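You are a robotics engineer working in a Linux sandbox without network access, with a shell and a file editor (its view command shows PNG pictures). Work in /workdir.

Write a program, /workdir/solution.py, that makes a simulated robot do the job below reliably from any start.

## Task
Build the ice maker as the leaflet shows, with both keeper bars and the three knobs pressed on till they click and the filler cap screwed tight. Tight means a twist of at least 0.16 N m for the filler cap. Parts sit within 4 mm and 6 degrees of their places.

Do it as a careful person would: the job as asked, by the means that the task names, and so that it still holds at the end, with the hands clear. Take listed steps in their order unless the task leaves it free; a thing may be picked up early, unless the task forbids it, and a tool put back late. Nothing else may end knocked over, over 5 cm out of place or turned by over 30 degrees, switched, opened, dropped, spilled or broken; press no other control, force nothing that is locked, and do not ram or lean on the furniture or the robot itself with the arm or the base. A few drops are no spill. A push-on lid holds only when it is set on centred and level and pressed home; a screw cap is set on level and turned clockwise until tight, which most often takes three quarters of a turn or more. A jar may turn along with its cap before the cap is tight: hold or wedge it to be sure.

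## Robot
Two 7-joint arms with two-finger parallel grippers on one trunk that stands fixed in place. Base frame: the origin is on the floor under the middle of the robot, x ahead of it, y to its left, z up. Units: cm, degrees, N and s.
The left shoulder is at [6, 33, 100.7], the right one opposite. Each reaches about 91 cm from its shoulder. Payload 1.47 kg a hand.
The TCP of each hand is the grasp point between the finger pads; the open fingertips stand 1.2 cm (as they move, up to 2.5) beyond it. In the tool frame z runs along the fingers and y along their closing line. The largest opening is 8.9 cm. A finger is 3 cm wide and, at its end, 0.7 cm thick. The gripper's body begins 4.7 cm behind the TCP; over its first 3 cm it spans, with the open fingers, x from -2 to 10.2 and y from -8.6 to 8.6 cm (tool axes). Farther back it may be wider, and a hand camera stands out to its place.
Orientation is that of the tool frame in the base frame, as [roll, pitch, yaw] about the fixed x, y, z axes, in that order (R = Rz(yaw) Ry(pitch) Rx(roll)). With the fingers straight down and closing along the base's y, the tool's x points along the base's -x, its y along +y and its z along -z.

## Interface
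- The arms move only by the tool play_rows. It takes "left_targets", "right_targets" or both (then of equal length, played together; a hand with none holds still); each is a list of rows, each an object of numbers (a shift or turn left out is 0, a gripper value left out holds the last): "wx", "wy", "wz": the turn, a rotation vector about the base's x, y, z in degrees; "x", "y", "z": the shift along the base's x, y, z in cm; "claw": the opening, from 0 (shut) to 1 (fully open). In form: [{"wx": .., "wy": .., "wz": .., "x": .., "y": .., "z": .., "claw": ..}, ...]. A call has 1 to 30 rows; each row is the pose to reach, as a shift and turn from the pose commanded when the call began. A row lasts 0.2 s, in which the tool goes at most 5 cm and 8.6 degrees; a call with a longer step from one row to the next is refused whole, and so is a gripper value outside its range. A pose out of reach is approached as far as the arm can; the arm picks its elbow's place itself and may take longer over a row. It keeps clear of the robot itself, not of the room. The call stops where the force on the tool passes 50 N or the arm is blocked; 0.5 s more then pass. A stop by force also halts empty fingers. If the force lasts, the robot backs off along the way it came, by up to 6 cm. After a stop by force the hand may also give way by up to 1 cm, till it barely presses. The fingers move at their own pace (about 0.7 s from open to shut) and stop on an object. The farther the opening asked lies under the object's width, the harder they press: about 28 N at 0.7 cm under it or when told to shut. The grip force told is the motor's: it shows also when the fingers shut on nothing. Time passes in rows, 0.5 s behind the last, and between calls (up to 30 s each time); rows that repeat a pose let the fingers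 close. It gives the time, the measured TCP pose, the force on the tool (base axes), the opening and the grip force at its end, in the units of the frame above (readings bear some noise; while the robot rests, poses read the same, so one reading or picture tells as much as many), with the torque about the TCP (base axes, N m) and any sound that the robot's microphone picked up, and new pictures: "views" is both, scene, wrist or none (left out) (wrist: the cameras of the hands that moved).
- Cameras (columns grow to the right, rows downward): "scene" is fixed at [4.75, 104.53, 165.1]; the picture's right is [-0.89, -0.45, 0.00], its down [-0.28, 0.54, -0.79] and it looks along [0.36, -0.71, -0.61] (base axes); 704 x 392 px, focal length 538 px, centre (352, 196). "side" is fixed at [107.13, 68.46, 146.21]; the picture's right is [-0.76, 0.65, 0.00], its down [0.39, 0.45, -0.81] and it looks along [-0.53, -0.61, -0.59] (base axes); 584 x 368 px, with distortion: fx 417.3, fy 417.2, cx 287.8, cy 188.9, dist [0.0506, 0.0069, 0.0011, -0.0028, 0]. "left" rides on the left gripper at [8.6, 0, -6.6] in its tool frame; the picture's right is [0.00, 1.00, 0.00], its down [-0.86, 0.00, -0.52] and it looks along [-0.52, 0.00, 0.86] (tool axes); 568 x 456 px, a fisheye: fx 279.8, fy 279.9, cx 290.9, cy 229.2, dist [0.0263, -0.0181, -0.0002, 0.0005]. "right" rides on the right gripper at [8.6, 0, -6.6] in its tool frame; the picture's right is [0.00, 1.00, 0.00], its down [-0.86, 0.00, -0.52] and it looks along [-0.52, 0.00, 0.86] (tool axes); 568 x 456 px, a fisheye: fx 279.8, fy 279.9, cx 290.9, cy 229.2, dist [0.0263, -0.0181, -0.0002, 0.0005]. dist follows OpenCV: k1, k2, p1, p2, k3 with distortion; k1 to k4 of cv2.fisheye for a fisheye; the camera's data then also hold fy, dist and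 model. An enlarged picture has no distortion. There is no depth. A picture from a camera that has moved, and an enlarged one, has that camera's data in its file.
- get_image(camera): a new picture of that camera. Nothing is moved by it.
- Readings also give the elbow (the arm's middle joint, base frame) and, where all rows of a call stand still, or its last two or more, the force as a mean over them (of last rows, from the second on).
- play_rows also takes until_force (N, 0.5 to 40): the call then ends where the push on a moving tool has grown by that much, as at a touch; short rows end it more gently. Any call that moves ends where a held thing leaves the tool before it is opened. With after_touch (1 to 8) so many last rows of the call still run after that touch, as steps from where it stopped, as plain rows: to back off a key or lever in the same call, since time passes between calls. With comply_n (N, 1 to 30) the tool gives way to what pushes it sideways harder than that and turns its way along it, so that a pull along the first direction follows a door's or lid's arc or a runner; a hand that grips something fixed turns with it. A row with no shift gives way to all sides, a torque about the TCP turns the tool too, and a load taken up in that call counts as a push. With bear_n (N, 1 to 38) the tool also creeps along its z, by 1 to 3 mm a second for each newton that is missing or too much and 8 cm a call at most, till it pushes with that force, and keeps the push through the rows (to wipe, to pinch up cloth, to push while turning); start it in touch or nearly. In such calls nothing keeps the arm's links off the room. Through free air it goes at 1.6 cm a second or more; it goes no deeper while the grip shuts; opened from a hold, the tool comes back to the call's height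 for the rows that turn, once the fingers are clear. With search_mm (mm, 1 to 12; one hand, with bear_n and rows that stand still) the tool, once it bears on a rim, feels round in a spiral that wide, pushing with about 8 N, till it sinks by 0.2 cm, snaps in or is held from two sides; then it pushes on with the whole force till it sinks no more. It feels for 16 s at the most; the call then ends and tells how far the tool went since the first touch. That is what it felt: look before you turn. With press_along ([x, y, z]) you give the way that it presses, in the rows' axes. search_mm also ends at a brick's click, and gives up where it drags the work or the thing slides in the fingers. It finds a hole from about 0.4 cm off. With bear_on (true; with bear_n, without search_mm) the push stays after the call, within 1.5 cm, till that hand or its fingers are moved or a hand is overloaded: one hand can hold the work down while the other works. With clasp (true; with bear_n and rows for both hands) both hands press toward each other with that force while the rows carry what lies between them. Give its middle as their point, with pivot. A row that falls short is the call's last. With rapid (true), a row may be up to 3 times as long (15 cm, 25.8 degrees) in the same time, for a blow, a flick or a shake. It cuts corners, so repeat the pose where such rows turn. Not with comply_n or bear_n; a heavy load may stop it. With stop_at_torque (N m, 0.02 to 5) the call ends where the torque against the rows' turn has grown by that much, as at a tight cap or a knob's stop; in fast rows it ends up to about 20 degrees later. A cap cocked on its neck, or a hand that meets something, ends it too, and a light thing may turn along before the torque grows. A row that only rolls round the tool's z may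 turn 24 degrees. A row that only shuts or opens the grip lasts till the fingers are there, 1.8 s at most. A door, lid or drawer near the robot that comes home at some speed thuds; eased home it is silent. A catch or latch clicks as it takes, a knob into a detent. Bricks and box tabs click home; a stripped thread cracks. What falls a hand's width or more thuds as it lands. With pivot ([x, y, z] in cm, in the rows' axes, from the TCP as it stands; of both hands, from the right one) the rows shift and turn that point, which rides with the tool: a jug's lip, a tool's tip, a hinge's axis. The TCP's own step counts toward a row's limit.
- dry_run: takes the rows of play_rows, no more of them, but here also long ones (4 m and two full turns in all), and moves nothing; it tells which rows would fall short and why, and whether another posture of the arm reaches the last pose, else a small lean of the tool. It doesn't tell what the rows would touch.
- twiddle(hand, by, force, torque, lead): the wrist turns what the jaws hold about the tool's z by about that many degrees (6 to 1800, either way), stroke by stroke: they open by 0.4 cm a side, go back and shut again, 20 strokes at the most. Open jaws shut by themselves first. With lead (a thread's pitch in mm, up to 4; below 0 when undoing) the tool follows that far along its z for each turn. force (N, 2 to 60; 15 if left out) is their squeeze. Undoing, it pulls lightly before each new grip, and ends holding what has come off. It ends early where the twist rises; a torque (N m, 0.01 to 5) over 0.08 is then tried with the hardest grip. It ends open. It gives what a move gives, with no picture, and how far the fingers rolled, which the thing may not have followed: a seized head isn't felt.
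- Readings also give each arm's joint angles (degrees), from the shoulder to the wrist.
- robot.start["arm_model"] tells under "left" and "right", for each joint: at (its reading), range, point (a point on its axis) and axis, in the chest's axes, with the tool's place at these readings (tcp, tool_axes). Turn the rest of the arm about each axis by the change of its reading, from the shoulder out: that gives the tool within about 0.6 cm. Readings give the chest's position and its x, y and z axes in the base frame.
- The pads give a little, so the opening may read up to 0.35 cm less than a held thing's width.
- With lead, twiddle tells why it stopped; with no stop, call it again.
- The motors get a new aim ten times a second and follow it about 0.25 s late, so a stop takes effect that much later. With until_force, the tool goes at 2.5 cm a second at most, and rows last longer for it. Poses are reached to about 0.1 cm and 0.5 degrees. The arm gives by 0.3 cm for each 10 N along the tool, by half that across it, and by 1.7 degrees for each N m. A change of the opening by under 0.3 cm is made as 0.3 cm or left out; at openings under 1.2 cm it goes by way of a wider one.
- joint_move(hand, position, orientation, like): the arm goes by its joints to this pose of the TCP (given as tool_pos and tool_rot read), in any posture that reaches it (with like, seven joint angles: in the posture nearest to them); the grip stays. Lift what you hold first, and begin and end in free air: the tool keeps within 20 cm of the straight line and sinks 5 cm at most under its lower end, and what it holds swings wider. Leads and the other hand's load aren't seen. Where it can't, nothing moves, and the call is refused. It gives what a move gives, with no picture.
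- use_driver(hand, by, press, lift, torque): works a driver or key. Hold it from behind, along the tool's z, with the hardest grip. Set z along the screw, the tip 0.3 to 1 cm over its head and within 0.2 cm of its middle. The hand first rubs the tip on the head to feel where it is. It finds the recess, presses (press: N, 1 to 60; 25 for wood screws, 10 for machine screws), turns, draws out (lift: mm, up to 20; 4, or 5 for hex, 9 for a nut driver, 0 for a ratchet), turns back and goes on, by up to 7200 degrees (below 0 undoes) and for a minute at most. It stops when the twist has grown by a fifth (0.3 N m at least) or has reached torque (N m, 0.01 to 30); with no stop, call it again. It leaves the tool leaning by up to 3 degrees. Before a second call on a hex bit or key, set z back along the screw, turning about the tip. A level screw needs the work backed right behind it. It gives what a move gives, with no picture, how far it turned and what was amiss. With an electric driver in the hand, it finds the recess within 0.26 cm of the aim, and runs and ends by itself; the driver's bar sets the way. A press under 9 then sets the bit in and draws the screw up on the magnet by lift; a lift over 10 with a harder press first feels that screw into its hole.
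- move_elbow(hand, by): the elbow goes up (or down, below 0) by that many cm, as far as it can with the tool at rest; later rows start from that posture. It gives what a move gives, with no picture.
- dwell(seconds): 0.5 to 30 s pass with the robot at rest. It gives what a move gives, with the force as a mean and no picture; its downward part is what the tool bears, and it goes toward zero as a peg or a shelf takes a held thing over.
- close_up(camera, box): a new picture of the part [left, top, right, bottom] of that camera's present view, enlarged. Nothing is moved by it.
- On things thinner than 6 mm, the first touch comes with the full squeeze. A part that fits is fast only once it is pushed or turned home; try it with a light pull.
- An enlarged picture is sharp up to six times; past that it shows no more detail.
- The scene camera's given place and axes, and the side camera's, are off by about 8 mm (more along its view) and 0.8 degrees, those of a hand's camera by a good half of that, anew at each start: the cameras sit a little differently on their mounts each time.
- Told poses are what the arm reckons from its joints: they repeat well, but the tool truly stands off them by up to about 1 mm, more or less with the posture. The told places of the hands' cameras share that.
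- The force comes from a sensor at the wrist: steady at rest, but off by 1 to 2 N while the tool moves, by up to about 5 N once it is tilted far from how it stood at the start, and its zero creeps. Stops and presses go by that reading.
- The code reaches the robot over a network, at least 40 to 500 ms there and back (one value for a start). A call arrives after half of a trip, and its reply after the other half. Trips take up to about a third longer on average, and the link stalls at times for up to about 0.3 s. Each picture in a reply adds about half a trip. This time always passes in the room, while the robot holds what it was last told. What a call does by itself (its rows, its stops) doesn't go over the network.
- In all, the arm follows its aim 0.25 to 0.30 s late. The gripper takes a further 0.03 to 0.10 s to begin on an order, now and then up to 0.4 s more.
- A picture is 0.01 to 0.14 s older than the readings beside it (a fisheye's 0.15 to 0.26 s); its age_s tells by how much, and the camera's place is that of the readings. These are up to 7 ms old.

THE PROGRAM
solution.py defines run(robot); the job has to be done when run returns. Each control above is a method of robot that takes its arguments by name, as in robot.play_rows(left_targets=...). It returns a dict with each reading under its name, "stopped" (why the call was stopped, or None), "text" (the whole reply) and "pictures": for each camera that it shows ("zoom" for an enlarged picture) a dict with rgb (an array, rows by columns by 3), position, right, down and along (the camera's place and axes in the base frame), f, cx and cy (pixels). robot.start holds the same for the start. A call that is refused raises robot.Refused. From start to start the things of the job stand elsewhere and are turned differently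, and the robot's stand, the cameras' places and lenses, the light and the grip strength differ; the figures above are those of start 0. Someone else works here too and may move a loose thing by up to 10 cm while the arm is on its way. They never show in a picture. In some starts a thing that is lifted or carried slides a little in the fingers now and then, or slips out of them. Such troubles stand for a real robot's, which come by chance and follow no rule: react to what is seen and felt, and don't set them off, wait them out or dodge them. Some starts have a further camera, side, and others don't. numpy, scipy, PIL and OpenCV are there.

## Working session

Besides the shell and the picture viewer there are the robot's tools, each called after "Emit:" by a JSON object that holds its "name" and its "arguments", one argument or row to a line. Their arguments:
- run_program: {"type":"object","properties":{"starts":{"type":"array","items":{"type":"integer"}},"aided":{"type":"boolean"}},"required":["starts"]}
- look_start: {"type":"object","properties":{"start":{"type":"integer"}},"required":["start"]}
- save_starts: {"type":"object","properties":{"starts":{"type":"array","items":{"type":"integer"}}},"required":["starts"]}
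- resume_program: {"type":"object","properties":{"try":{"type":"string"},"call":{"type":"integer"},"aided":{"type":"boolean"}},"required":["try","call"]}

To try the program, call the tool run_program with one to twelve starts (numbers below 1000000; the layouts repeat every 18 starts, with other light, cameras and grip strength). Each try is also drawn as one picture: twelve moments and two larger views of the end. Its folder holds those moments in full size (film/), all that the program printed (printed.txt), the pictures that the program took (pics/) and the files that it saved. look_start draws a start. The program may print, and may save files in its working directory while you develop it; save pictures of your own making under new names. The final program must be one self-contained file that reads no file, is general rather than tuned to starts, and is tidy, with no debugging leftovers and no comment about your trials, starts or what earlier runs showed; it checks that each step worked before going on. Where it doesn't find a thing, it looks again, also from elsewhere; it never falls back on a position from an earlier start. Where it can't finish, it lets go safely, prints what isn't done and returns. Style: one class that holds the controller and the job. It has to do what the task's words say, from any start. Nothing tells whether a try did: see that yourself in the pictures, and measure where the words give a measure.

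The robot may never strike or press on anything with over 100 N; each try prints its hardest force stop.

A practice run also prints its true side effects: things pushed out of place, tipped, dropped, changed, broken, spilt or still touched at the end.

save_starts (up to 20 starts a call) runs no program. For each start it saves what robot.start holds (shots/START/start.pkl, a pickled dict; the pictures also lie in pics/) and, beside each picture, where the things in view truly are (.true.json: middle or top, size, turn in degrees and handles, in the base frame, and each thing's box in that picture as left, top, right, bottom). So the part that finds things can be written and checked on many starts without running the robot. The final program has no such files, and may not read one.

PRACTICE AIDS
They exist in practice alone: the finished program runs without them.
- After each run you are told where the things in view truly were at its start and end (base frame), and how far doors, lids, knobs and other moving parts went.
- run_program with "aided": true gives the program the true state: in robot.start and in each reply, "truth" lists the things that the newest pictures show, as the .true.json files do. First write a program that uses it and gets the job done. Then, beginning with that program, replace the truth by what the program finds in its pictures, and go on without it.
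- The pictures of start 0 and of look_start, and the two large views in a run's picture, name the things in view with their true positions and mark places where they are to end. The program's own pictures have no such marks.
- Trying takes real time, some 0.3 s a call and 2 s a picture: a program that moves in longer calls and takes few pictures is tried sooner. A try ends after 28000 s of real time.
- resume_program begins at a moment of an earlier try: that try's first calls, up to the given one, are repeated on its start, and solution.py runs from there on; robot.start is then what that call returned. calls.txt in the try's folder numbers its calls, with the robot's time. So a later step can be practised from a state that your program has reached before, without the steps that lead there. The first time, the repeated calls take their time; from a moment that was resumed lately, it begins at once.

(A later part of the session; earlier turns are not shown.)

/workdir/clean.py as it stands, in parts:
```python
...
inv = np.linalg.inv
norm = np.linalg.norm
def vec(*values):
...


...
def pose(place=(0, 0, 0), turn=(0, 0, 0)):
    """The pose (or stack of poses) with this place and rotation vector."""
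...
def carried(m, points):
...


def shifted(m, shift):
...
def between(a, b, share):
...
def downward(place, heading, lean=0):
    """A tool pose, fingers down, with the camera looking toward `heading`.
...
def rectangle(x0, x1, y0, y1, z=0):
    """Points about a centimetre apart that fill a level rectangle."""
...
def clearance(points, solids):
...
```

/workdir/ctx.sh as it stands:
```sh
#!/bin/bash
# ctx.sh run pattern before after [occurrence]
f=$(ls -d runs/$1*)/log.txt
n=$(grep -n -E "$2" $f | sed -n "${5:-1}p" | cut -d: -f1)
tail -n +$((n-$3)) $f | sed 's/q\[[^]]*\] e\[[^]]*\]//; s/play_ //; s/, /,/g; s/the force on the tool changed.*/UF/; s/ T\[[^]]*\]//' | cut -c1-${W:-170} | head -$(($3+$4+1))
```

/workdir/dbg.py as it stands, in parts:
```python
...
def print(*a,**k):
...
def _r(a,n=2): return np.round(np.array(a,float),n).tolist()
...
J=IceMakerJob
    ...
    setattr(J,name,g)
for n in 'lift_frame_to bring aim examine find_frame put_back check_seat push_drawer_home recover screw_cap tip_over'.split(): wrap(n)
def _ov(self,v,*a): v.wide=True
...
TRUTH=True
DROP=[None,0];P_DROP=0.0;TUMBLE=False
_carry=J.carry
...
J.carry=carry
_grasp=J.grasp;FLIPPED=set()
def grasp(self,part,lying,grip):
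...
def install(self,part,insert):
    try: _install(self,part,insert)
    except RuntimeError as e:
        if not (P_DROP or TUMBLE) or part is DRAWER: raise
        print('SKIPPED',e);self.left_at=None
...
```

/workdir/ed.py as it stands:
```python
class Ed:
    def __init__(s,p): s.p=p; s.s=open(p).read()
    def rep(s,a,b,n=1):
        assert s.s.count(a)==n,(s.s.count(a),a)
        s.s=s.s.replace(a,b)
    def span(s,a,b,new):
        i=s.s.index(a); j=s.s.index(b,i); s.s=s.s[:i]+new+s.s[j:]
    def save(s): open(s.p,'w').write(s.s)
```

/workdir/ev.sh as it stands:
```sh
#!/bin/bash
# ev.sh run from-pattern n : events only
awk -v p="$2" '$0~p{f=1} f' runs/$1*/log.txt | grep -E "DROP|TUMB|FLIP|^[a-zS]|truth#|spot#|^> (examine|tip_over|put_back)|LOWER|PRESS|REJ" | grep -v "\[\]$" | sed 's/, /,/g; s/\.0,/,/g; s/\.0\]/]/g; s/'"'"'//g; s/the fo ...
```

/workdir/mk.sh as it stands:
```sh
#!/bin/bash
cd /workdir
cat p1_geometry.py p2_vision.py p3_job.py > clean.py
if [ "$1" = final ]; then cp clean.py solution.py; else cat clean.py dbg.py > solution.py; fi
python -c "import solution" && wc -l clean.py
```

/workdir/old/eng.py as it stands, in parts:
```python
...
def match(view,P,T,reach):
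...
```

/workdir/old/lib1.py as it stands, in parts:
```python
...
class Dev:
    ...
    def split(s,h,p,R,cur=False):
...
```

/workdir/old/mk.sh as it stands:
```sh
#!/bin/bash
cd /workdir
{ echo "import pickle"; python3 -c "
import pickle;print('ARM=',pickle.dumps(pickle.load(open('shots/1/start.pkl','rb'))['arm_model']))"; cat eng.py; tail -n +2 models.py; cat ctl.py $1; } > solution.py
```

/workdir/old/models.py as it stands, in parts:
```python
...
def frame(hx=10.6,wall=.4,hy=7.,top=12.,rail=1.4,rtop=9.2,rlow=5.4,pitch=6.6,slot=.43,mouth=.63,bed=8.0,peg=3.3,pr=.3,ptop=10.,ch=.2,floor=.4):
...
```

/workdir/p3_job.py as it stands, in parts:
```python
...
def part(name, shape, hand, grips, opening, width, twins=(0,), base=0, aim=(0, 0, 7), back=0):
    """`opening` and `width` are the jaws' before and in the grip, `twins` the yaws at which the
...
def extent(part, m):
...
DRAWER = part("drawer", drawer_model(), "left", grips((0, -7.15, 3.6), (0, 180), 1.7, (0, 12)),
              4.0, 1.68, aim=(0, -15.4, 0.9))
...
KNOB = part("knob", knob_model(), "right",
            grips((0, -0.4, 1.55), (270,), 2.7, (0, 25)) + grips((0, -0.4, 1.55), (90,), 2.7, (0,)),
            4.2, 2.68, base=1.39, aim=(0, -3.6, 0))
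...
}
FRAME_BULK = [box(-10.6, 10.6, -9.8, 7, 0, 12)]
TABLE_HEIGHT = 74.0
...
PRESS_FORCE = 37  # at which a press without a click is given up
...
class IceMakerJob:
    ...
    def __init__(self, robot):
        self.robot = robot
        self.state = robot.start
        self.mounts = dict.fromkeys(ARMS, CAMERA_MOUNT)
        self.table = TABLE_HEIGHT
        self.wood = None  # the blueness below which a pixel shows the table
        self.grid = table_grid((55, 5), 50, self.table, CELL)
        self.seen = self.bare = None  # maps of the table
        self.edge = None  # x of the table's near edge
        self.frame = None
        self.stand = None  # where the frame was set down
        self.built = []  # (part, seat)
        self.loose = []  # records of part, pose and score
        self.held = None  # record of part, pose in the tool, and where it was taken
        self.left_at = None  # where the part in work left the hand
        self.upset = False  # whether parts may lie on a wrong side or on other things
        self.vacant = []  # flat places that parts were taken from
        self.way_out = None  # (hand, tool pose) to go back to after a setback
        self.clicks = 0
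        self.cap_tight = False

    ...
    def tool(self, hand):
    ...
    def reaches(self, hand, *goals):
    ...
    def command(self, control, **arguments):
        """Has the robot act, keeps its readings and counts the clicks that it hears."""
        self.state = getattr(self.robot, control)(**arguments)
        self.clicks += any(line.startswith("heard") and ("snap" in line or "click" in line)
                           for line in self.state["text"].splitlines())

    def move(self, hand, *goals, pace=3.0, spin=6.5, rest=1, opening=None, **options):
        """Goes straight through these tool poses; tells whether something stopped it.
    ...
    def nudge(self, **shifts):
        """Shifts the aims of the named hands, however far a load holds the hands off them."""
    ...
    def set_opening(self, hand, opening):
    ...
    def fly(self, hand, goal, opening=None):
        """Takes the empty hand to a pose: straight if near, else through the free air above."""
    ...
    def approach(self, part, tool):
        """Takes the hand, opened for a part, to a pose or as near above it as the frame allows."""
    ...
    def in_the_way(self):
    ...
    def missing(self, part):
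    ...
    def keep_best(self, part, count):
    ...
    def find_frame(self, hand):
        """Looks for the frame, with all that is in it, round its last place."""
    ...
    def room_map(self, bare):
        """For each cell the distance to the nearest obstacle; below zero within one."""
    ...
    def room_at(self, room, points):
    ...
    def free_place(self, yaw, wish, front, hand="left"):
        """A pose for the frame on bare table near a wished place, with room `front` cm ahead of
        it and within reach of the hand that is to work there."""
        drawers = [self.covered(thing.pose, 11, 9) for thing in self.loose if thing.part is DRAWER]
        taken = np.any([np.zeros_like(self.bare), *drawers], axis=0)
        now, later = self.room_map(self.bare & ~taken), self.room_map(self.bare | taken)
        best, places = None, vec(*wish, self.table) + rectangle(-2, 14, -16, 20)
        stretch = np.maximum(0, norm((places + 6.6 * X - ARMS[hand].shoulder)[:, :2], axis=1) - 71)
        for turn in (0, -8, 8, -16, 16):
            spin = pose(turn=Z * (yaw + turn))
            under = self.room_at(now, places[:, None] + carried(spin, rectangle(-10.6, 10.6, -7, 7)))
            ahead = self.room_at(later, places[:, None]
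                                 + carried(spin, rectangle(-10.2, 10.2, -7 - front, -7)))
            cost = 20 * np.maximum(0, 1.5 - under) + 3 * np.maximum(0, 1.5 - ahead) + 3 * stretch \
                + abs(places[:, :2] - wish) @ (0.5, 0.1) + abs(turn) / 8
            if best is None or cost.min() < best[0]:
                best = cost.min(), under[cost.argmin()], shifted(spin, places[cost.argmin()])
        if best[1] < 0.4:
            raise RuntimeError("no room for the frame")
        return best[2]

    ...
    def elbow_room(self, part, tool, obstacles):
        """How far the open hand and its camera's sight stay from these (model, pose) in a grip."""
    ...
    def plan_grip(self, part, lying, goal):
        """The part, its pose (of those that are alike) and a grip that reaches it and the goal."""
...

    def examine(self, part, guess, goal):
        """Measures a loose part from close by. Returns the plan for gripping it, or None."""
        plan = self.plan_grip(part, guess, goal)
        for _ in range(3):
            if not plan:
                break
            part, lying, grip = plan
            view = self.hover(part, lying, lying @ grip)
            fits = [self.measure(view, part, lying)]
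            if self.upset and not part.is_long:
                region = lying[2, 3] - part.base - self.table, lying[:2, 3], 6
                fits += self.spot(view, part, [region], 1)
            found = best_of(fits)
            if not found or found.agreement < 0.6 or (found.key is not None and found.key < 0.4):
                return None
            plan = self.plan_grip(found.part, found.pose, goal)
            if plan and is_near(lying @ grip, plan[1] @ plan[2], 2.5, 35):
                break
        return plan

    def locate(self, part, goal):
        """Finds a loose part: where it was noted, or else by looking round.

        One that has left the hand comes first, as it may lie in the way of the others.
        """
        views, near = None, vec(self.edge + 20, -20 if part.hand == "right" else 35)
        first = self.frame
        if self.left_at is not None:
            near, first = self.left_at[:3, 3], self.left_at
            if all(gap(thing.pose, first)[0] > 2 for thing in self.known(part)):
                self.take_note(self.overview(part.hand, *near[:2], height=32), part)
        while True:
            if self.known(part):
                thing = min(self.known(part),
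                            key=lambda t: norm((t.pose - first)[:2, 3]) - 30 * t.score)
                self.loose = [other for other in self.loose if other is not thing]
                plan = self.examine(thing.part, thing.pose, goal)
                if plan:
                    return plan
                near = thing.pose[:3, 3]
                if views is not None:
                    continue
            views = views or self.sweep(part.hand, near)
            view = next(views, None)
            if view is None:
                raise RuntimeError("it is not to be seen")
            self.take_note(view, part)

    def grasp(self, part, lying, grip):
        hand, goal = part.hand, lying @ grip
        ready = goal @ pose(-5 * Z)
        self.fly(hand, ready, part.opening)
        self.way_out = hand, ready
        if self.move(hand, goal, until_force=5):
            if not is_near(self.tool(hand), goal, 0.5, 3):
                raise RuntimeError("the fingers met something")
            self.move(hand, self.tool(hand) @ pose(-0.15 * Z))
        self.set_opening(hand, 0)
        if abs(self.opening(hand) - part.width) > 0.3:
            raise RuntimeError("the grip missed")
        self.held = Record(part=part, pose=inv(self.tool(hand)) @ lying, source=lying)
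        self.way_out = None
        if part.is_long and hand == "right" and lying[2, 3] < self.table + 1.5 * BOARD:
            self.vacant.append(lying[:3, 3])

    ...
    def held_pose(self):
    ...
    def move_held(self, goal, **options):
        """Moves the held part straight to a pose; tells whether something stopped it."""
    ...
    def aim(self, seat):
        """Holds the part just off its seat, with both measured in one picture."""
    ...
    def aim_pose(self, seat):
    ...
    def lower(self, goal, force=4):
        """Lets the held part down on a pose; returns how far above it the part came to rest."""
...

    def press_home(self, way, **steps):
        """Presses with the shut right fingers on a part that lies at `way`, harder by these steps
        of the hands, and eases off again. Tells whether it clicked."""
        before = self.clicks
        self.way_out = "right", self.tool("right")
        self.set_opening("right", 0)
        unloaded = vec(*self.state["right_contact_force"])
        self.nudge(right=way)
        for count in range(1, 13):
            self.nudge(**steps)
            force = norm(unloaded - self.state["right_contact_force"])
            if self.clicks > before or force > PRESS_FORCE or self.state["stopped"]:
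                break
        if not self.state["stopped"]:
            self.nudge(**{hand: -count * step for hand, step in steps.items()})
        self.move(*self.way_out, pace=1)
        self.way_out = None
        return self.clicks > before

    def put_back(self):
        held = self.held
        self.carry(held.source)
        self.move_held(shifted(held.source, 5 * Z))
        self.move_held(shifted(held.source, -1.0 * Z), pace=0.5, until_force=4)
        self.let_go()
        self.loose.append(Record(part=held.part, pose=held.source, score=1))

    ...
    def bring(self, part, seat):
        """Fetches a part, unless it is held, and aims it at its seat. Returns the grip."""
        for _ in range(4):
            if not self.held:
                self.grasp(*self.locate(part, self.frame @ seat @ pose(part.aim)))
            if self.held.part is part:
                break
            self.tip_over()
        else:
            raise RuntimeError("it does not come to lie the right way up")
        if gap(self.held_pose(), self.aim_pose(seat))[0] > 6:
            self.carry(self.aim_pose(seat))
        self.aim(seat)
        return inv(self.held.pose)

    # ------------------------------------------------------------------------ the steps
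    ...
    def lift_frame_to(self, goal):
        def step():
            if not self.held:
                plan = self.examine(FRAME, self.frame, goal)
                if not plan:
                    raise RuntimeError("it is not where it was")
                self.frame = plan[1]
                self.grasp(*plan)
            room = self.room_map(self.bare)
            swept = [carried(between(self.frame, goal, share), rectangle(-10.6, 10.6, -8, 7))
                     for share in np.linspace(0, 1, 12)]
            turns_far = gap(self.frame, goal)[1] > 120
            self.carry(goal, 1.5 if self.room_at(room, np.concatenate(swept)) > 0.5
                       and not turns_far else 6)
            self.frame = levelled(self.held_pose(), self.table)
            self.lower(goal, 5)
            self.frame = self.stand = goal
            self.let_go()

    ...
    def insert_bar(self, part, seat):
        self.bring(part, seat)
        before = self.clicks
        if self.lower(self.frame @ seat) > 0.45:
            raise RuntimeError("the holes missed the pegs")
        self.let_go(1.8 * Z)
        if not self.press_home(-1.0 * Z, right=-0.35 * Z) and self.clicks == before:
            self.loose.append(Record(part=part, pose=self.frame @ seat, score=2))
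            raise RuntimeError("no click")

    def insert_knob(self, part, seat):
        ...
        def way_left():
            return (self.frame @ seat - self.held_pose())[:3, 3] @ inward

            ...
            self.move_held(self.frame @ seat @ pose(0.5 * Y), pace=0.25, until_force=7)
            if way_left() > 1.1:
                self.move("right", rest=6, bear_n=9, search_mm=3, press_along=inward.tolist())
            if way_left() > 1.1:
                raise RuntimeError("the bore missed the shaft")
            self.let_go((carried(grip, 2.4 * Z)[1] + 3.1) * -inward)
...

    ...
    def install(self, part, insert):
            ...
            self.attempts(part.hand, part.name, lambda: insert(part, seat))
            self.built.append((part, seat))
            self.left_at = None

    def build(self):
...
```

```bash
cd /workdir && cat > /tmp/e2.py <<'E'
from ed import Ed
e=Ed('p3_job.py')
e.rep('''    def examine(self, part, guess, goal):''','''    def hemmed_in(self, part, lying, goal):
        """Whether a part lies beside the frame, and too near it to be gripped."""
        x, y, z = abs(inv(self.frame) @ lying)[:3, 3]
        if part is DRAWER or z > 7 or not 0 < max(x - 10.6, y - 7) < 12:
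            return False
        plan = self.plan_grip(part, lying, goal)
        return not plan or self.elbow_room(part, plan[1] @ plan[2], self.in_the_way()) < 0.2

    def shove_frame(self, hand, points):
        """Pushes the frame away from these points, with fingers that pass between the knobs."""
        room, shoves = self.room_map(self.bare), []
        for heading, half in ((0, 10.6), (90, 7), (180, 10.6), (270, 7)):
            way = pose(turn=Z * heading)[:3, 0]
            touch = downward(9.6 * Z - (half + 1.5) * way, heading)
            start = self.frame @ pose(-2 * way) @ touch
            for distance in (4, 7, 10, 13):
                goal = self.frame @ pose(distance * way)
                freed = min(9, clearance(carried(inv(goal), points), FRAME_BULK))
                overlap = -min(0, self.room_at(room, carried(goal, FOOTPRINT)))
                if goal[0, 3] > self.edge + 10 and self.reaches(hand, start, goal @ touch) \\
                        and self.reaches("right", goal @ downward((6.6, 0, 18), 270)):
                    shoves.append((freed - 0.7 * overlap - distance / 10, start, goal @ touch))
        if shoves:
            _, start, end = max(shoves, key=lambda shove: shove[0])
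            self.fly(hand, shifted(start, 8 * Z), 5.8)
            if not self.move(hand, start, until_force=5):
                self.move(hand, end, pace=0.5, until_force=10)
            self.move(hand, self.tool(hand) @ pose(1.5 * X))
            self.find_frame(hand)

    def examine(self, part, guess, goal):''')
e.rep('''            if not found or found.agreement < 0.6 or (found.key is not None and found.key < 0.4):
''','''            if not found or found.score < 0.9 or (found.key is not None and found.key < 0.4):
''')
e.rep('''                plan = self.examine(thing.part, thing.pose, goal)
''','''                if thing.score > 1 and self.hemmed_in(thing.part, thing.pose, goal):
                    self.shove_frame(part.hand, extent(thing.part, thing.pose))
                plan = self.examine(thing.part, thing.pose, goal)
''')
e.rep('''        ready = goal @ pose(-5 * Z)
        self.fly(hand, ready, part.opening)
        self.way_out = hand, ready
        if self.move(hand, goal, until_force=5):
''','''        ready = goal @ pose(-5 * Z)
        self.approach(part, ready)
        self.way_out = hand, self.tool(hand)
        if self.move(hand, ready, goal, until_force=5):
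''')
e.rep('''carried(spin, rectangle(-10.6, 10.6, -7, 7)))''','''carried(spin, FOOTPRINT))''')
e.rep('''            swept = [carried(between(self.frame, goal, share), rectangle(-10.6, 10.6, -8, 7))
''','''            swept = [carried(between(self.frame, goal, share), np.r_[FOOTPRINT, FOOTPRINT - Y])
''')
e.rep('''FRAME_BULK = ''','''FOOTPRINT = rectangle(-10.6, 10.6, -7, 7)
FRAME_BULK = ''')
e.rep('''            self.built.append((part, seat))
''','''            self.built.append((part, seat))
            self.keep_best(part, self.missing(part))
''')
e.span('''    def press_home(self, way, **steps):''','''    def put_back''','''    def press_home(self, way, **steps):
        """Presses with the shut right fingers on a part that lies at `way`, harder by these steps
        of the hands, and eases off again. Tells whether it has clicked."""
        self.way_out = "right", self.tool("right")
        self.set_opening("right", 0)
        unloaded = vec(*self.state["right_contact_force"])
        self.nudge(right=way)
        for count in range(1, 13):
            self.nudge(**steps)
            force = norm(unloaded - self.state["right_contact_force"])
            if self.clicked or force > PRESS_FORCE or self.state["stopped"]:
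                break
        if not self.state["stopped"]:
            self.nudge(**{hand: -count * step for hand, step in steps.items()})
        self.move(*self.way_out, pace=1)
        self.way_out = None
        return self.clicked

''')
e.rep('''        self.clicks = 0
''','''        self.clicked = False  # whether a click was heard since the part in work was aimed
''')
e.rep('''        """Has the robot act, keeps its readings and counts the clicks that it hears."""''','''        """Has the robot act, keeps its readings and listens for a click."""''')
e.rep('''        self.clicks += any(line.startswith("heard") and ("snap" in line or "click" in line)
                           for line in self.state["text"].splitlines())''','''        self.clicked |= any(line.startswith("heard") and ("snap" in line or "click" in line)
                            for line in self.state["text"].splitlines())''')
e.rep('''        self.aim(seat)
        return inv''','''        self.aim(seat)
        self.clicked = False
        return inv''')
e.rep('''        before = self.clicks
        if self.lower(self.frame @ seat) > 0.45:''','''        if self.lower(self.frame @ seat) > 0.45:''')
e.rep('''right=-0.35 * Z) and self.clicks == before:''','''right=-0.35 * Z):''')
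e.rep('''            if way_left() > 1.1:
                self.move("right", rest=6, bear_n=9, search_mm=3, press_along=inward.tolist())
            if way_left() > 1.1:
''','''            if way_left() > 0.3:
                self.move("right", rest=6, bear_n=12, search_mm=3, press_along=inward.tolist())
            if way_left() > 0.45:
''')
e.save()
E
PYTHONPATH=/workdir python /tmp/e2.py && ./mk.sh && grep -n "clicks" clean.py; grep -h -A8 "search_mm" runs/02[0-2]*/log.txt | cut -c1-330 | head -20
```

```text
1766 clean.py
   c320 play_ r [40.11, 11.1, 85.84] [179.6, -0.5, 91.0] F[-0.9, -2.0, 8.7] T[-0.11, -0.28, 0.0] w0.45 q[-71, -51, 106, 101, 53, 69, -71] e[-8, 117] t778 {'bear_n': 8, 'search_mm': 3} ['the right tool went since the first touch: [-0.05, 0.22, -0.12]']
tray: it rests too high
> recover 
   c321 play_ r [39.97, 8.86, 90.88] [-179.7, -0.2, 92.3] F[0.0, 0.0, -0.5] T[0.01, -0.01, 0.01] w0.40 q[-68, -46, 100, 102, 48, 73, -72] e[-10, 120] t781  
> bring tray [0.0, 0.0, 6.6, 0]
> aim [0.0, 0.0, 6.6, 0]
   c322 play_ r [40.21, 8.83, 91.39] [179.9, -0.4, 91.3] F[-0.2, 0.1, -0.4] T[-0.01, -0.03, 0.0] w0.40 q[-67, -46, 99, 102, 48, 74, -71] e[-10, 120] t782 {'until_force': 6} 
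    truth#63 [('frame', [40.0, 10.7, 80.0], 2.0, 0), ('tray', [40.2, 7.7, 88.3], 1.0, 90)]
    fit#63 tray at [40.22, 8.82, 86.56] [-0.0, -0.2, 1.2] moved [0.02, 0.0, 0.02] [0.1, -0.3, -0.1] a0.84 n251 t1.00 kNone s1.11
--
   c328 play_ r [40.04, 10.68, 85.82] [179.4, -0.9, 93.1] F[-1.3, 3.4, 8.3] T[0.01, -0.31, -0.12] w0.45 q[-70, -49, 107, 103, 52, 67, -73] e[-9, 118] t807 {'bear_n': 8, 'search_mm': 3} ['the right tool went since the first touch: [0.03, -0.11, -0.11]']
tray: it rests too high
> recover 
   c329 play_ r [40.18, 8.58, 90.87] [-179.3, 0.1, 90.4] F[-0.3, 0.1, -0.1] T[-0.01, -0.05, 0.0] w0.40 q[-68, -45, 101, 102, 46, 73, -70] e[-11, 120] t810  
> put_back
   c330 play_ r [58.06, -16.75, 84.88] [179.9, -0.7, 11.3] F[0.0, 0.3, -0.4] T[-0.04, -0.01, 0.01] w0.40 q[-102, -57, 101, 104, 59, 72, -30] e[-9, 115] t814  
   c331 play_ r [58.11, -16.81, 84.62] [180.0, -0.7, 11.3] F[-0.6, 0.3, 0.1] T[-0.04, -0.09, 0.01] w0.40 q[-102, -57, 101, 104, 60, 72, -30] e[-9, 115] t816  
   c332 play_ r [58.08, -16.78, 79.59] [-179.7, -0.1, 11.3] F[-0.8, 0.1, 0.7] T[0.0, -0.14, 0.01] w0.40 q[-104, -60, 106, 105, 64, 68, -32] e[-9, 113] t819 {'until_force': 4} ["stopped in row 13 (right hand): the force on the tool changed by as much as was asked; the commanded pose now lies on the row's line, as far along as "]
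   c333 play_ r [58.08, -16.78, 79.58] [-179.7, -0.1, 11.3] F[-0.5, 0.1, -0.1] T[-0.01, -0.08, 0.01] w2.48 q[-104, -60, 106, 105, 64, 68, -32] e[-9, 113] t820  
```

```bash
cd /workdir && cat > /tmp/e3.py <<'E'
from ed import Ed
e=Ed('p3_job.py')
e.rep('''        return not plan or self.elbow_room(''','''        return plan and self.elbow_room(''')
e.save()
e=Ed('dbg.py')
e.rep("P_DROP=0.0;TUMBLE=False","P_DROP=0.0;TUMBLE=False;P_AIM=0.5;KNOB_OFF=0.15")
e.rep("screw_cap tip_over'","screw_cap tip_over shove_frame'")
e.rep("if not (P_DROP or TUMBLE) or","if not (P_DROP or TUMBLE or P_AIM) or")
e.rep('''_grasp=J.grasp;''','''_aim=J.aim;AIMED=set()
def aim(self,seat):
    p=self.held.part;k=(p.name,len(self.built));drop=k not in AIMED and p is not DRAWER and self.rng.random()<P_AIM;AIMED.add(k)
    if drop and self.rng.random()<.3: self.move_held(between(self.held_pose(),self.aim_pose(seat),self.rng.random()))
    else:
        _aim(self,seat)
        if drop: self.move_held(between(self.held_pose(),self.frame@seat@(pose(-1.8*Y) if p is KNOB else pose(2.2*Z)),self.rng.random()))
    if drop:
        print('  DROP at aim',_r((inv(self.frame)@self.held_pose())[:3,3]));self.set_opening(p.hand,p.width+2);self.move(p.hand,shifted(self.tool(p.hand),4*Z));self.set_opening(p.hand,0);self.held.pose=self.held.pose@pose(-4*Z)
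        raise RuntimeError('it slipped out (emulated)')
    if p is KNOB and KNOB_OFF:
        o=self.rng.normal(size=3)*KNOB_OFF*vec(1,0,1);print('  KNOB_OFF',_r(o));self.held.pose=self.held.pose@pose(o)
J.aim=aim
_grasp=J.grasp;''')
e.save()
E
PYTHONPATH=/workdir python /tmp/e3.py && ./mk.sh && sed -i 's/DROP|TUMB|FLIP|/DROP|TUMB|FLIP|KNOB_OFF|search_mm|/; s/(examine|tip_over|put_back)/(examine|tip_over|put_back|shove_frame)/' ev.sh
```

```text
1766 clean.py
```

Emit:
{"name": "run_program", "arguments": {
  "starts": [88,90,93,96],
  "aided": true
}}

```text
start 88: the program ran to its end; ended at 2422 s after 1077 calls; force stops 0; side effects: none; picture: runs/023_start88/film.png
truly, at the start (base frame, cm): ice maker frame middle [54.2, 5.7, 80.0], turned -130.0 degrees; ice drawer middle [42.2, 33.0, 77.0], turned -89.0 degrees; ice tray middle [58.1, -14.2, 76.5], turned -90.0 degrees; ice tray middle [58.1, -23.0, 76.5], turned -90.0 degrees; ice tray middle [58.2, -31.8, 76.5], turned -90.0 degrees; ice maker cover middle [60.1, 33.3, 76.8], turned -89.0 degrees; water strainer middle [36.5, -28.0, 76.3], turned -90.0 degrees; keeper bar middle [46.6, -23.0, 75.4], turned -90.0 degrees; keeper bar middle [42.4, -23.0, 75.4], turned -90.0 degrees; twist knob middle [36.2, -11.2, 76.2], turned -90.0 degrees; twist knob middle [36.2, -16.8, 76.2], turned -90.0 degrees; twist knob middle [36.2, -22.4, 76.2], turned -90.0 degrees; filler cap middle [36.5, -34.4, 76.3], turned -90.0 degrees; ice maker parts board middle [50.0, -23.0, 74.5], turned -90.0 degrees
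truly, at the end (base frame, cm): ice maker frame middle [59.9, 21.5, 81.0], turned 7.0 degrees; ice drawer middle [60.2, 18.3, 81.7], turned 7.0 degrees; ice tray middle [65.9, 25.6, 82.0], turned 74.0 degrees; ice tray middle [59.7, 24.1, 82.1], turned 26.0 degrees; ice tray middle [53.2, 23.3, 82.1], turned 39.0 degrees; ice maker cover middle [61.7, 33.6, 84.2], turned -92.0 degrees; water strainer middle [36.5, -28.0, 76.3], turned -90.0 degrees; keeper bar middle [59.5, 25.3, 87.3], turned -173.0 degrees; keeper bar middle [59.1, 27.9, 74.7], turned -162.0 degrees; twist knob middle [66.3, 24.7, 89.5], turned 73.0 degrees; twist knob middle [58.8, -31.9, 76.2], turned 92.0 degrees; twist knob middle [59.6, 23.8, 89.6], turned 14.0 degrees; filler cap middle [36.5, -34.5, 76.3], turned -90.0 degrees; ice maker parts board middle [50.0, -23.0, 74.5], turned -90.0 degrees; ice maker top board middle [60.9, 42.3, 74.4], turned -70.0 degrees; pepper relish jar middle [44.7, 73.5, 76.1], turned -99.0 degrees
tray: it slipped out (emulated)
tray: it slipped out (emulated)
tray: stopped in row 5 (right hand): the held thing left the tool; the commanded pose is now the measured one
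keeper bar: the grip missed
keeper bar: the arm fell short
keeper bar: the arm fell short
knob: it slipped out (emulated)
knob: it slipped out (emulated)
knob: stopped in row 2 (right hand): the held thing left the tool; the commanded pose is now the measured one
knob: something is in the way
knob: something is in the way
knob: stopped in row 4 (right hand): the held thing left the tool; the commanded pose is now the measured one
knob: the frame is not where it was
knob: the frame is not where it was
knob: the frame is not where it was
knob: the frame is not where it was
knob: the frame is not where it was
SKIPPED knob failed 6 times
cover: the arm fell short
cover: the frame is not where it was
cover: it slipped out
cover: the frame is not to be seen
cover: the frame is not to be seen
cover: the frame is not to be seen
SKIPPED cover failed 6 times
strainer: the frame is not where it was
strainer: the frame is not where it was
strainer: the frame is not to be seen
strainer: the frame is not to be seen
strainer: the frame is not to be seen
strainer: the frame is not to be seen
SKIPPED strainer failed 6 times
filler cap: the frame is not where it was
filler cap: the frame is not where it was
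filler cap: the frame is not to be seen
filler cap: the frame is not to be seen
filler cap: the frame is not to be seen
filler cap: the frame is not to be seen
SKIPPED filler cap failed 6 times
screwing the cap: it is not to be seen on the neck
screwing the cap: the frame is not to be seen
screwing the cap: the frame is not to be seen
Stopped: screwing the cap failed 3 times
Not done: knob, cover, strainer, filler cap, screwing the cap tight
real 3785 s, cpu 647 s, pictures 218, calls 1077

start 90: the program ran to its end; ended at 1437 s after 612 calls; force stops 0; side effects: none; picture: runs/023_start90/film.png
truly, at the start (base frame, cm): ice maker frame middle [63.7, 5.3, 80.0], turned -37.0 degrees; ice drawer middle [58.4, 41.4, 77.0], turned -98.0 degrees; ice tray middle [73.1, -14.2, 76.5], turned -90.0 degrees; ice tray middle [73.1, -23.0, 76.5], turned -90.0 degrees; ice tray middle [73.1, -31.8, 76.5], turned -90.0 degrees; ice maker cover middle [73.5, 32.4, 76.8], turned -99.0 degrees; water strainer middle [47.2, -27.4, 75.9], turned -172.0 degrees; keeper bar middle [61.6, -23.0, 75.4], turned -90.0 degrees; keeper bar middle [57.4, -23.0, 75.4], turned -90.0 degrees; twist knob middle [51.2, -11.2, 76.2], turned -90.0 degrees; twist knob middle [51.2, -16.8, 76.2], turned -90.0 degrees; twist knob middle [51.2, -22.4, 76.2], turned -90.0 degrees; filler cap middle [47.7, -35.5, 76.1], turned 9.0 degrees; ice maker parts board middle [65.0, -23.0, 74.5], turned -90.0 degrees
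truly, at the end (base frame, cm): ice maker frame middle [57.5, 5.4, 80.0], turned -2.0 degrees; ice drawer middle [57.3, 4.7, 76.7], turned -2.0 degrees; ice tray middle [64.0, 4.2, 82.3], turned -2.0 degrees; ice tray middle [57.4, 4.4, 82.3], turned -2.0 degrees; ice tray middle [50.8, 4.6, 82.3], turned -1.0 degrees; ice maker cover middle [57.6, 5.3, 86.2], turned 178.0 degrees; water strainer middle [57.7, 5.4, 88.2], turned 5.0 degrees; keeper bar middle [57.7, 11.7, 83.8], turned 178.0 degrees; keeper bar middle [57.2, 1.4, 83.4], turned 178.0 degrees; twist knob middle [63.8, -3.4, 82.4], turned -2.0 degrees; twist knob middle [57.2, -3.2, 82.4], turned -2.0 degrees; twist knob middle [50.6, -3.0, 82.4], turned -1.0 degrees; filler cap middle [57.6, 5.3, 88.8], turned -130.0 degrees; ice maker top board middle [64.7, 33.7, 74.4], turned -99.0 degrees; ice maker parts board middle [65.0, -23.0, 74.5], turned -90.0 degrees; lemon curd jar middle [51.5, 73.5, 76.1], turned -90.0 degrees
tray: it slipped out (emulated)
tray: it slipped out (emulated)
tray: it slipped out (emulated)
keeper bar: it slipped out (emulated)
keeper bar: the fingers met something
keeper bar: the fingers met something
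keeper bar: the fingers met something
keeper bar: the fingers met something
keeper bar: the fingers met something
SKIPPED keeper bar failed 6 times
knob: it slipped out (emulated)
strainer: it slipped out (emulated)
filler cap: it slipped out (emulated)
Not done: keeper bar
real 2578 s, cpu 565 s, pictures 90, calls 612

start 93: the program crashed; ended at 390 s after 150 calls; force stops 0; side effects: ice tray0 is still touched; picture: runs/023_start93/film.png
truly, at the start (base frame, cm): ice maker frame middle [54.8, 4.8, 80.0], turned -1.0 degrees; ice drawer middle [47.3, 34.0, 77.0], turned -93.0 degrees; ice tray middle [63.1, -14.2, 76.5], turned -90.0 degrees; ice tray middle [63.1, -23.0, 76.5], turned -90.0 degrees; ice tray middle [63.1, -31.8, 76.5], turned -90.0 degrees; ice maker cover middle [65.2, 32.9, 76.8], turned -93.0 degrees; water strainer middle [41.5, -28.0, 76.3], turned -90.0 degrees; keeper bar middle [51.6, -23.0, 75.4], turned -90.0 degrees; keeper bar middle [47.4, -23.0, 75.4], turned -90.0 degrees; twist knob middle [41.2, -11.2, 76.2], turned -90.0 degrees; twist knob middle [41.2, -16.8, 76.2], turned -90.0 degrees; twist knob middle [41.2, -22.4, 76.2], turned -90.0 degrees; filler cap middle [41.5, -34.4, 76.3], turned -90.0 degrees; ice maker top board middle [56.3, 33.5, 74.4], turned -93.0 degrees; ice maker parts board middle [55.0, -23.0, 74.5], turned -90.0 degrees
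truly, at the end (base frame, cm): ice maker frame middle [47.0, 5.4, 80.0], turned -1.0 degrees; ice drawer middle [47.1, 4.7, 76.7], turned -1.0 degrees; ice tray middle [52.2, 19.1, 88.8], turned -1.0 degrees; ice tray middle [63.1, -23.0, 76.5], turned -90.0 degrees; ice tray middle [63.1, -31.8, 76.5], turned -90.0 degrees; ice maker cover middle [65.2, 32.9, 76.8], turned -93.0 degrees; water strainer middle [41.5, -28.0, 76.3], turned -90.0 degrees; keeper bar middle [51.6, -23.0, 75.4], turned -90.0 degrees; keeper bar middle [47.4, -23.0, 75.4], turned -90.0 degrees; twist knob middle [41.2, -11.2, 76.2], turned -90.0 degrees; twist knob middle [41.2, -16.8, 76.2], turned -90.0 degrees; twist knob middle [41.2, -22.4, 76.2], turned -90.0 degrees; filler cap middle [41.5, -34.4, 76.3], turned -90.0 degrees; ice maker top board middle [56.3, 33.5, 74.4], turned -93.0 degrees; ice maker leaflet middle [88.7, 10.7, 87.3], turned -89.0 degrees; lemon curd jar middle [41.5, 73.5, 76.1], turned -90.0 degrees
tray: it slipped out (emulated)
tray: the arm fell short
tray: the arm fell short
tray: the arm fell short
tray: the arm fell short
tray: the arm fell short
tray: the arm fell short
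SKIPPED tray failed 6 times
real 617 s, cpu 141 s, pictures 25, calls 150
Traceback (most recent call last):
  File "solution.py", line 1908, in run
    try: job.run()
         ~~~~~~~^^
  File "solution.py", line 1757, in run
    stage()
    ~~~~~^^
  File "solution.py", line 1743, in build
    self.install(BAR, self.insert_bar)
    ~~~~~~~~~~~~^^^^^^^^^^^^^^^^^^^^^^
  File "solution.py", line 1901, in install
    try: _install(self,part,insert)
         ~~~~~~~~^^^^^^^^^^^^^^^^^^
  File "solution.py", line 1733, in install
    self.attempts(part.hand, part.name, lambda: insert(part, seat))
    ~~~~~~~~~~~~~^^^^^^^^^^^^^^^^^^^^^^^^^^^^^^^^^^^^^^^^^^^^^^^^^^
  File "solution.py", line 1512, in attempts
    return step()
  File "solution.py", line 1733, in <lambda>
    self.attempts(part.hand, part.name, lambda: insert(part, seat))
                                                ~~~~~~^^^^^^^^^^^^
  File "solution.py", line 1658, in insert_bar
    self.bring(part, seat)
    ~~~~~~~~~~^^^^^^^^^^^^
  File "solution.py", line 1831, in g
    r=f(self,*a,**k)
  File "solution.py", line 1535, in bring
    self.tip_over()
    ~~~~~~~~~~~~~^^
  File "solution.py", line 1831, in g
    r=f(self,*a,**k)
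  File "solution.py", line 1478, in tip_over
    goals = [pose(place + 4.5 * Z, Z * yaw) @ pose(turn=X * -part.tipping)
                                                             ^^^^^^^^^^^^
AttributeError: 'types.SimpleNamespace' object has no attribute 'tipping'

start 96: the program ran to its end; ended at 4278 s after 1107 calls; force stops 3, the hardest at 71 N; side effects: none; picture: runs/023_start96/film.png
truly, at the start (base frame, cm): ice maker frame middle [62.6, 9.7, 80.0], turned -18.0 degrees; ice drawer middle [53.2, 41.0, 77.0], turned -91.0 degrees; ice tray middle [67.7, -9.0, 76.5], turned -87.0 degrees; ice tray middle [68.2, -17.8, 76.5], turned -87.0 degrees; ice tray middle [68.7, -26.5, 76.5], turned -87.0 degrees; ice maker cover middle [71.1, 40.7, 76.8], turned -91.0 degrees; water strainer middle [46.9, -24.0, 76.3], turned -87.0 degrees; keeper bar middle [56.7, -18.4, 75.4], turned -87.0 degrees; keeper bar middle [52.5, -18.7, 75.4], turned -87.0 degrees; twist knob middle [45.7, -7.2, 76.2], turned -87.0 degrees; twist knob middle [46.0, -12.8, 76.2], turned -87.0 degrees; twist knob middle [46.3, -18.4, 76.2], turned -87.0 degrees; filler cap middle [47.3, -30.4, 76.3], turned -87.0 degrees; ice maker parts board middle [60.1, -18.2, 74.5], turned -87.0 degrees
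truly, at the end (base frame, cm): ice maker frame middle [54.0, 13.3, 80.0], turned -1.0 degrees; ice drawer middle [54.2, 12.5, 76.7], turned -1.0 degrees; ice tray middle [60.7, 12.1, 82.3], turned -1.0 degrees; ice tray middle [54.0, 12.2, 82.3], turned -1.0 degrees; ice tray middle [47.3, 12.4, 82.3], turned -1.0 degrees; ice maker cover middle [50.4, 30.4, 76.8], turned -177.0 degrees; water strainer middle [58.4, 12.9, 83.4], turned -105.0 degrees; keeper bar middle [54.1, 19.6, 83.8], turned 179.0 degrees; keeper bar middle [53.9, 7.0, 83.8], turned 179.0 degrees; twist knob middle [60.5, 4.6, 82.4], turned 179.0 degrees; twist knob middle [53.8, 4.7, 82.4], turned -1.0 degrees; twist knob middle [46.4, 4.5, 75.1], turned 11.0 degrees; filler cap middle [50.8, 12.5, 84.3], turned -59.0 degrees; ice maker top board middle [62.2, 40.9, 74.4], turned -91.0 degrees; ice maker parts board middle [60.1, -18.3, 74.5], turned -87.0 degrees
knob: it slipped out
knob: the fingers met something
knob: it slipped out (emulated)
knob: the fingers met something
knob: the fingers met something
knob: the fingers met something
knob: the fingers met something
knob: the fingers met something
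SKIPPED knob failed 6 times
cover: it slipped out (emulated)
cover: the grip missed
cover: the grip missed
cover: the grip missed
cover: the grip missed
cover: the grip missed
SKIPPED cover failed 6 times
strainer: it does not sit in its place
strainer: stopped (right hand): the force on the tool passed its limit at 71 N (the readings are from after the stop); the commanded pose is now the measured on
strainer: it is not to be seen
strainer: out of reach
strainer: stopped (right hand): the force on the tool passed its limit at 50 N (the readings are from after the stop); the commanded pose is now the measured on
strainer: stopped (right hand): the force on the tool passed its limit at 58 N (the readings are from after the stop); the commanded pose is now the measured on
SKIPPED strainer failed 6 times
filler cap: it slipped out (emulated)
filler cap: it is not to be seen
filler cap: the fingers met something
filler cap: it is not to be seen
filler cap: it is not to be seen
filler cap: it is not to be seen
SKIPPED filler cap failed 6 times
screwing the cap: it is not to be seen on the neck
screwing the cap: it is not to be seen on the neck
screwing the cap: it is not to be seen on the neck
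Stopped: screwing the cap failed 3 times
Not done: knob, cover, strainer, filler cap, screwing the cap tight
real 9381 s, cpu 4166 s, pictures 237, calls 1107
```

```bash
cd /workdir; echo 93; ./ev.sh 023_start93 "DROP" 14 tray; W=190 ./ctx.sh 023_start93 "fell short" 8 8 | grep -v -E "truth|fit#"; echo 90; ./ev.sh 023_start90 "DROP" 100 "tray|bar|knob|strainer|cap" | grep -v "truth" | cut -c1-170
```

```text
93
  DROP at aim [6.61,0.01,11.26]
tray: it slipped out (emulated)
  spot#24 [(tray,[53.7,5.4,80.6],0,1.26),(tray,[54,10.5,77.2],0,0.83),(tray,[55.7,0.2,79.7],177,0.79)]
> examine tray [53.7,5.4,80.6,0] [53.6,5.4,86.6,0]
    truth#25 [(frame,[47.1,5.4,80],0,0),(tray,[53.6,4.2,82.3],0,90)]
tray: the arm fell short
> put_back
tray: the arm fell short
tray: the arm fell short
> put_back
tray: the arm fell short
tray: the arm fell short
> put_back
tray: the arm fell short
   c139 joint r [53.61,2.4,98.08] [-180.0,0.0,89.5] F[-0.1,0.3,-0.2] w8.88  t368  
   c140 r [53.7,2.41,92.28] [-180.0,0.0,89.6] F[-0.2,0.5,-0.1] w2.48  t370  
   c142 r [53.6,5.42,90.39] [-180.0,0.0,89.7] F[-0.3,0.3,-0.2] w2.48  t373  
   c143 r [53.65,5.4,85.38] [-180.0,0.0,89.1] F[-0.3,0.1,-0.1] w2.48  t376 {'until_force': 5} 
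   c144 r [53.65,5.41,85.39] [-180.0,0.0,89.1] F[-0.2,0.1,-0.3] w0.40  t378  
   c145 r [52.47,19.61,92.7] [180.0,0.0,89.5] F[-0.5,0.1,-0.5] w0.40  t381  ['right hand out of reach,approached as far as the arm can: row 10 (row 10: the arm is stretched; short by 1.1 cm 
tray: the arm fell short
> recover 
> put_back
   c146 r [52.44,19.92,91.99] [-179.9,-0.2,89.3] F[-0.3,0.2,-0.7] w0.40  t383  ['right hand out of reach,approached as far as the arm can: row 2 (row 2: the arm is stretched; short by 1.9 cm
tray: the arm fell short
> recover 
> bring tray [6.6,0.0,6.6,0]
   c147 r [52.37,20.15,91.83] [180.0,-0.2,89.4] F[-0.2,0.0,-0.7] w0.40  t385  ['right hand out of reach,approached as far as the arm can: row 2 (row 2: the arm is stretched; short by 1.8 cm 
tray: the arm fell short
90
  DROP at aim [6.6,0.01,13.51]
tray: it slipped out (emulated)
  spot#22 [(tray,[63.1,5,80.6],-1,1.34),(tray,[63.2,10.2,76.3],0,0.89),(traySideA,[57.8,10.6,83.8],-1,0.82),(tray,[62.7,-0.3,79.8],179,0.81)]
> examine tray [63.1,5,80.6,-1] [63.2,5,86.6,-1]
  LOWER rest -0.03 rel [6.65,0.01,6.52]
> examine tray [74.3,-22.9,74.8,-90] [56.6,5.1,86.6,-1]
  DROP at aim [0.05,-0.02,9.42]
tray: it slipped out (emulated)
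  spot#29 [(tray,[56.5,5.1,80.6],-1,1.36),(traySideB,[58.5,9.6,77.7],179,0.96),(traySideA,[59.2,1.6,87.3],0,0.94)]
> examine tray [56.5,5.1,80.6,-1] [56.5,5.1,86.6,-1]
  LOWER rest 0.01 rel [0.01,0.02,6.56]
> examine tray [74.3,-31.7,74.8,-90] [49.9,5.1,86.6,-1]
  DROP at aim [-6.68,-0.04,11.58]
tray: it slipped out (emulated)
  spot#36 [(tray,[49.9,5.2,80.6],-1,1.35),(traySideB,[54.6,5.5,86.4],94,1.02)]
> examine tray [49.9,5.2,80.6,-1] [49.9,5.2,86.6,-1]
  LOWER rest -0.01 rel [-6.55,-0.03,6.54]
> examine keeper bar [61.6,-22.9,74.8,90] [56.6,11.4,86.8,-1]
  LOWER rest 0.14 rel [-0.07,6.31,9.34]
  PRESS True
> examine keeper bar [57.4,-22.9,74.8,90] [56.4,-1.2,86.8,-1]
  DROP at aim [-0.01,-4.24,12.6]
keeper bar: it slipped out (emulated)
  spot#45 [(keeper bar,[56.5,0.8,83.1],-1,1.34),(keeper barSide,[55.7,10.4,86.5],179,1.29)]
> examine keeper bar [56.5,0.8,83.1,-1] [56.4,-1.2,86.8,-1]
keeper bar: the fingers met something
  spot#48 [(keeper bar,[56.5,0.8,83],-1,1.34),(keeper barSide,[55.8,10.4,86.4],179,1.25)]
> examine keeper bar [56.5,0.8,83,-1] [56.4,-1.2,86.8,-1]
keeper bar: the fingers met something
  spot#51 [(keeper bar,[56.5,0.8,83],-1,1.35),(keeper barSide,[55.1,9.7,87.3],179,1.19)]
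> examine keeper bar [56.5,0.8,83,-1] [56.4,-1.2,86.8,-1]
keeper bar: the fingers met something
  spot#54 [(keeper bar,[56.5,0.8,82.9],-1,1.36),(keeper barSide,[51.6,-0.7,87.5],-1,1.18)]
> examine keeper bar [56.5,0.8,82.9,-1] [56.4,-1.2,86.8,-1]
keeper bar: the fingers met something
  spot#57 [(keeper bar,[56.5,0.8,83],-1,1.35),(keeper barSide,[55.8,10.4,86.3],180,1.24)]
> examine keeper bar [56.5,0.8,83,-1] [56.4,-1.2,86.8,-1]
keeper bar: the fingers met something
SKIPPED keeper bar failed 6 times
> examine knob [50.9,-11,75.4,-92] [63,-7.3,82.4,-1]
  spot#59 [(knob,[51.2,-11.1,76.2],-90,1.28)]
  KNOB_OFF [-0,0,0.13]
  PRESS True
> examine knob [51.2,-16.7,76.2,-91] [56.4,-7,82.4,-1]
  spot#62 [(knob,[51.2,-16.8,76.2],-90,1.27)]
  DROP at aim [0.04,-12.32,14.49]
knob: it slipped out (emulated)
  spot#64 [(knob,[56.5,-6.8,76.2],-12,1.14),(knob,[55.3,-1.9,78.3],178,1.12),(knob,[51.2,-22.3,76.2],-90,1.09)]
> examine knob [56.5,-6.8,76.2,-12] [56.4,-7,82.4,-1]
  spot#65 [(knob,[56.4,-6.8,75.4],-13,1.29)]
  KNOB_OFF [0.01,0,-0.07]
  PRESS True
> examine knob [50.9,-22.3,75.4,-91] [50.1,-6.7,82.4,-1]
  spot#68 [(knob,[51.2,-22.3,76.2],-90,1.28)]
  KNOB_OFF [-0.14,-0,-0.05]
  PRESS True
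> examine cover [72.9,32.7,74,82] [57,5.9,91.2,-1]
  LOWER rest -0.02 rel [0.06,-0.09,10.18]
> examine strainer [47.6,-27.4,74.2,0] [57,5.9,93.7,-1]
  spot#74 [(strainer,[47.7,-27.4,74.4],0,1.23)]
  DROP at aim [-1.64,-1.15,17.27]
strainer: it slipped out (emulated)
  spot#77 [(strainer73,[54.3,2.9,88.3],-45,1.22)]
```

```bash
cd /workdir && cat > sl.py <<'E'
import re,sys,glob,numpy as np
for run in sys.argv[1:]:
  for d in sorted(glob.glob('runs/%s*'%run)):
    try: L=open(d+'/log.txt').read().split('\n')
    except: continue
    out=[];part=None;t0=0
    for i,l in enumerate(L):
        m=re.search(r' t(\d+) ',l)
        if m and l.startswith('   c'): t=int(m[1])
        if l.startswith('> examine'): part=l.split('[')[0][10:].strip();stage='grasp'
        if l.startswith('> aim'): stage='aim'
        if stage=='grasp' if part else 0:
            if "'until_force': 5" in l: t0=t
        if l.startswith('  HELD'):
            fs=[re.search(r'moved (\[.*?\]) (\[.*?\]) a.* s([-\d.]+)',x) for x in L[i-3:i]];fs=[f for f in fs if f]
            if fs:
                f=max(fs,key=lambda f:float(f[3]));s,r=eval(f[1]),eval(f[2])
                if abs(s[2])>0.2 or np.linalg.norm(s)>0.35 or np.linalg.norm(r)>4: out.append('%s slid %s %s'%(part,s,r))
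        if 'held thing left' in l and l.startswith('   c') and 'left hand' not in l or ('held thing left' in l and l.startswith('   c') and part in('cover','drawer','frame')):
            if 'DROP' not in L[i-1]: out.append('%s OUT %s %s +%ds'%(part,stage,re.search(r'row \d+',l)[0] if 'row' in l else '',t-t0))
        if re.match(r'\w.*: it slipped out$',l) and 'held thing' not in L[i-1]: out.append('%s OUT2 %s +%ds'%(part,stage,t-t0))
    if out: print(d[5:],'; '.join(out))
E
python sl.py 017 018 019 020 022 023 | cut -c1-700
```

```text
017_start0 knob slid [-0.02, -0.91, -0.55] [-8.4, 0.3, -0.0]; knob slid [-0.03, -1.32, -0.97] [-7.9, 0.3, -0.0]; knob slid [-0.03, -0.75, -0.35] [-35.9, 1.1, -0.2]; knob slid [0.01, -1.02, -0.88] [-7.6, 0.3, -0.0]
017_start12 tray OUT grasp row 10 +4s; tray OUT grasp row 5 +3s; knob OUT grasp row 21 +7s; knob slid [0.02, -0.94, -0.8] [-3.8, -0.1, -0.0]; knob slid [-0.01, -0.86, -0.67] [-4.0, -0.1, 0.0]
017_start7 drawer slid [0.05, -0.01, 0.21] [-0.2, -0.5, -0.5]
018_start11 drawer slid [0.02, -0.0, 0.24] [-0.1, -0.3, 0.0]
018_start15 knob OUT aim row 3 +36s; strainer slid [0.01, -0.04, -0.24] [2.3, -3.6, -0.0]
018_start9 knob OUT aim row 2 +29s
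019_start22 tray slid [-0.07, 0.07, -0.73] [1.1, 0.4, 0.0]; tray slid [-0.05, 0.01, -0.33] [0.8, 0.3, -0.1]; keeper bar slid [-0.04, 0.05, -0.25] [-0.9, 0.3, -0.1]; strainer slid [0.03, 0.03, -0.2] [2.6, -3.7, -0.0]
019_start27 tray slid [-0.08, 0.1, -0.5] [1.5, 0.6, -0.3]; knob OUT aim row 3 +32s; strainer slid [0.01, -0.03, -0.47] [2.9, -3.8, 0.0]; strainer slid [-0.08, -0.08, -0.27] [1.0, -1.3, -0.0]
019_start28 strainer slid [0.23, 0.16, 0.06] [2.6, -3.6, 0.0]
019_start30 drawer slid [-0.03, -0.39, 0.08] [-0.8, -0.9, -0.3]; cover slid [-0.01, 0.02, -0.5] [0.2, -0.2, 1.6]; strainer slid [0.01, -0.02, -0.22] [2.4, -3.5, 0.0]; strainer slid [0.51, 0.36, 0.48] [7.5, -10.5, -0.1]; strainer slid [-0.59, -0.43, -0.36] [-6.9, 9.8, 0.0]; strainer slid [-0.5, -0.36, -0.57] [1.6, -2.4, -0.0]; strainer slid [0.53, 0.33, 0.69] [1.1, -1.7, -0.0]; strainer slid [0.3, 0.2, 0.47] [-0.3, 0.6, -0.0]
020_start36 drawer slid [0.04, -0.22, -0.23] [-0.1, 0.1, -0.1]
020_start41 knob OUT aim row 3 +34s; strainer slid [0.1, 0.01, 0.22] [-0.4, -0.2, 0.0]
020_start42 drawer slid [-0.06, 0.02, 0.32] [0.4, -0.0, -0.1]; knob OUT aim row 3 +31s
020_start43 knob OUT aim row 3 +44s; knob slid [0.01, 0.0, -0.82] [-2.3, -0.0, -0.1]; knob OUT grasp row 20 +6s
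020_start44 knob OUT aim row 1 +44s
022_start61 knob OUT aim row 3 +36s; knob OUT aim row 3 +37s
022_start65 drawer slid [-0.02, -0.03, 0.31] [0.0, -0.3, -0.2]; knob OUT grasp row 12 +3s
022_start67 tray slid [0.05, -0.01, -0.61] [0.5, -0.1, 0.3]; tray OUT aim row 5 +14s; keeper bar slid [-0.03, 0.01, -0.26] [-1.2, 0.3, -0.1]; knob OUT aim row 2 +40s
022_start68 tray slid [-0.02, 0.01, -0.53] [0.1, 0.2, -0.1]; cover slid [-0.03, 0.03, -0.55] [-0.0, -0.1, -0.8]
022_start70 drawer slid [-0.09, 0.02, 0.21] [1.3, 0.3, -0.5]; tray OUT grasp row 7 +3s
022_start71 knob OUT aim row 3 +35s; knob OUT aim row 3 +37s; knob OUT aim row 3 +34s
023_start88 drawer slid [-0.1, 0.0, 0.38] [-0.3, 0.4, -0.5]; tray OUT grasp row 5 +3s; knob slid [-0.03, 0.0, 0.12] [5.0, -0.0, 0.4]; knob OUT aim row 2 +18s; knob OUT grasp row 4 +3s; knob slid [0.03, -0.13, -1.03] [0.3, 0.1, 0.1]; knob slid [0.03, 0.1, -0.59] [-0.4, 0.0, 0.2]; cover OUT aim row 4 +28s
023_start96 knob OUT aim row 3 +10s
```

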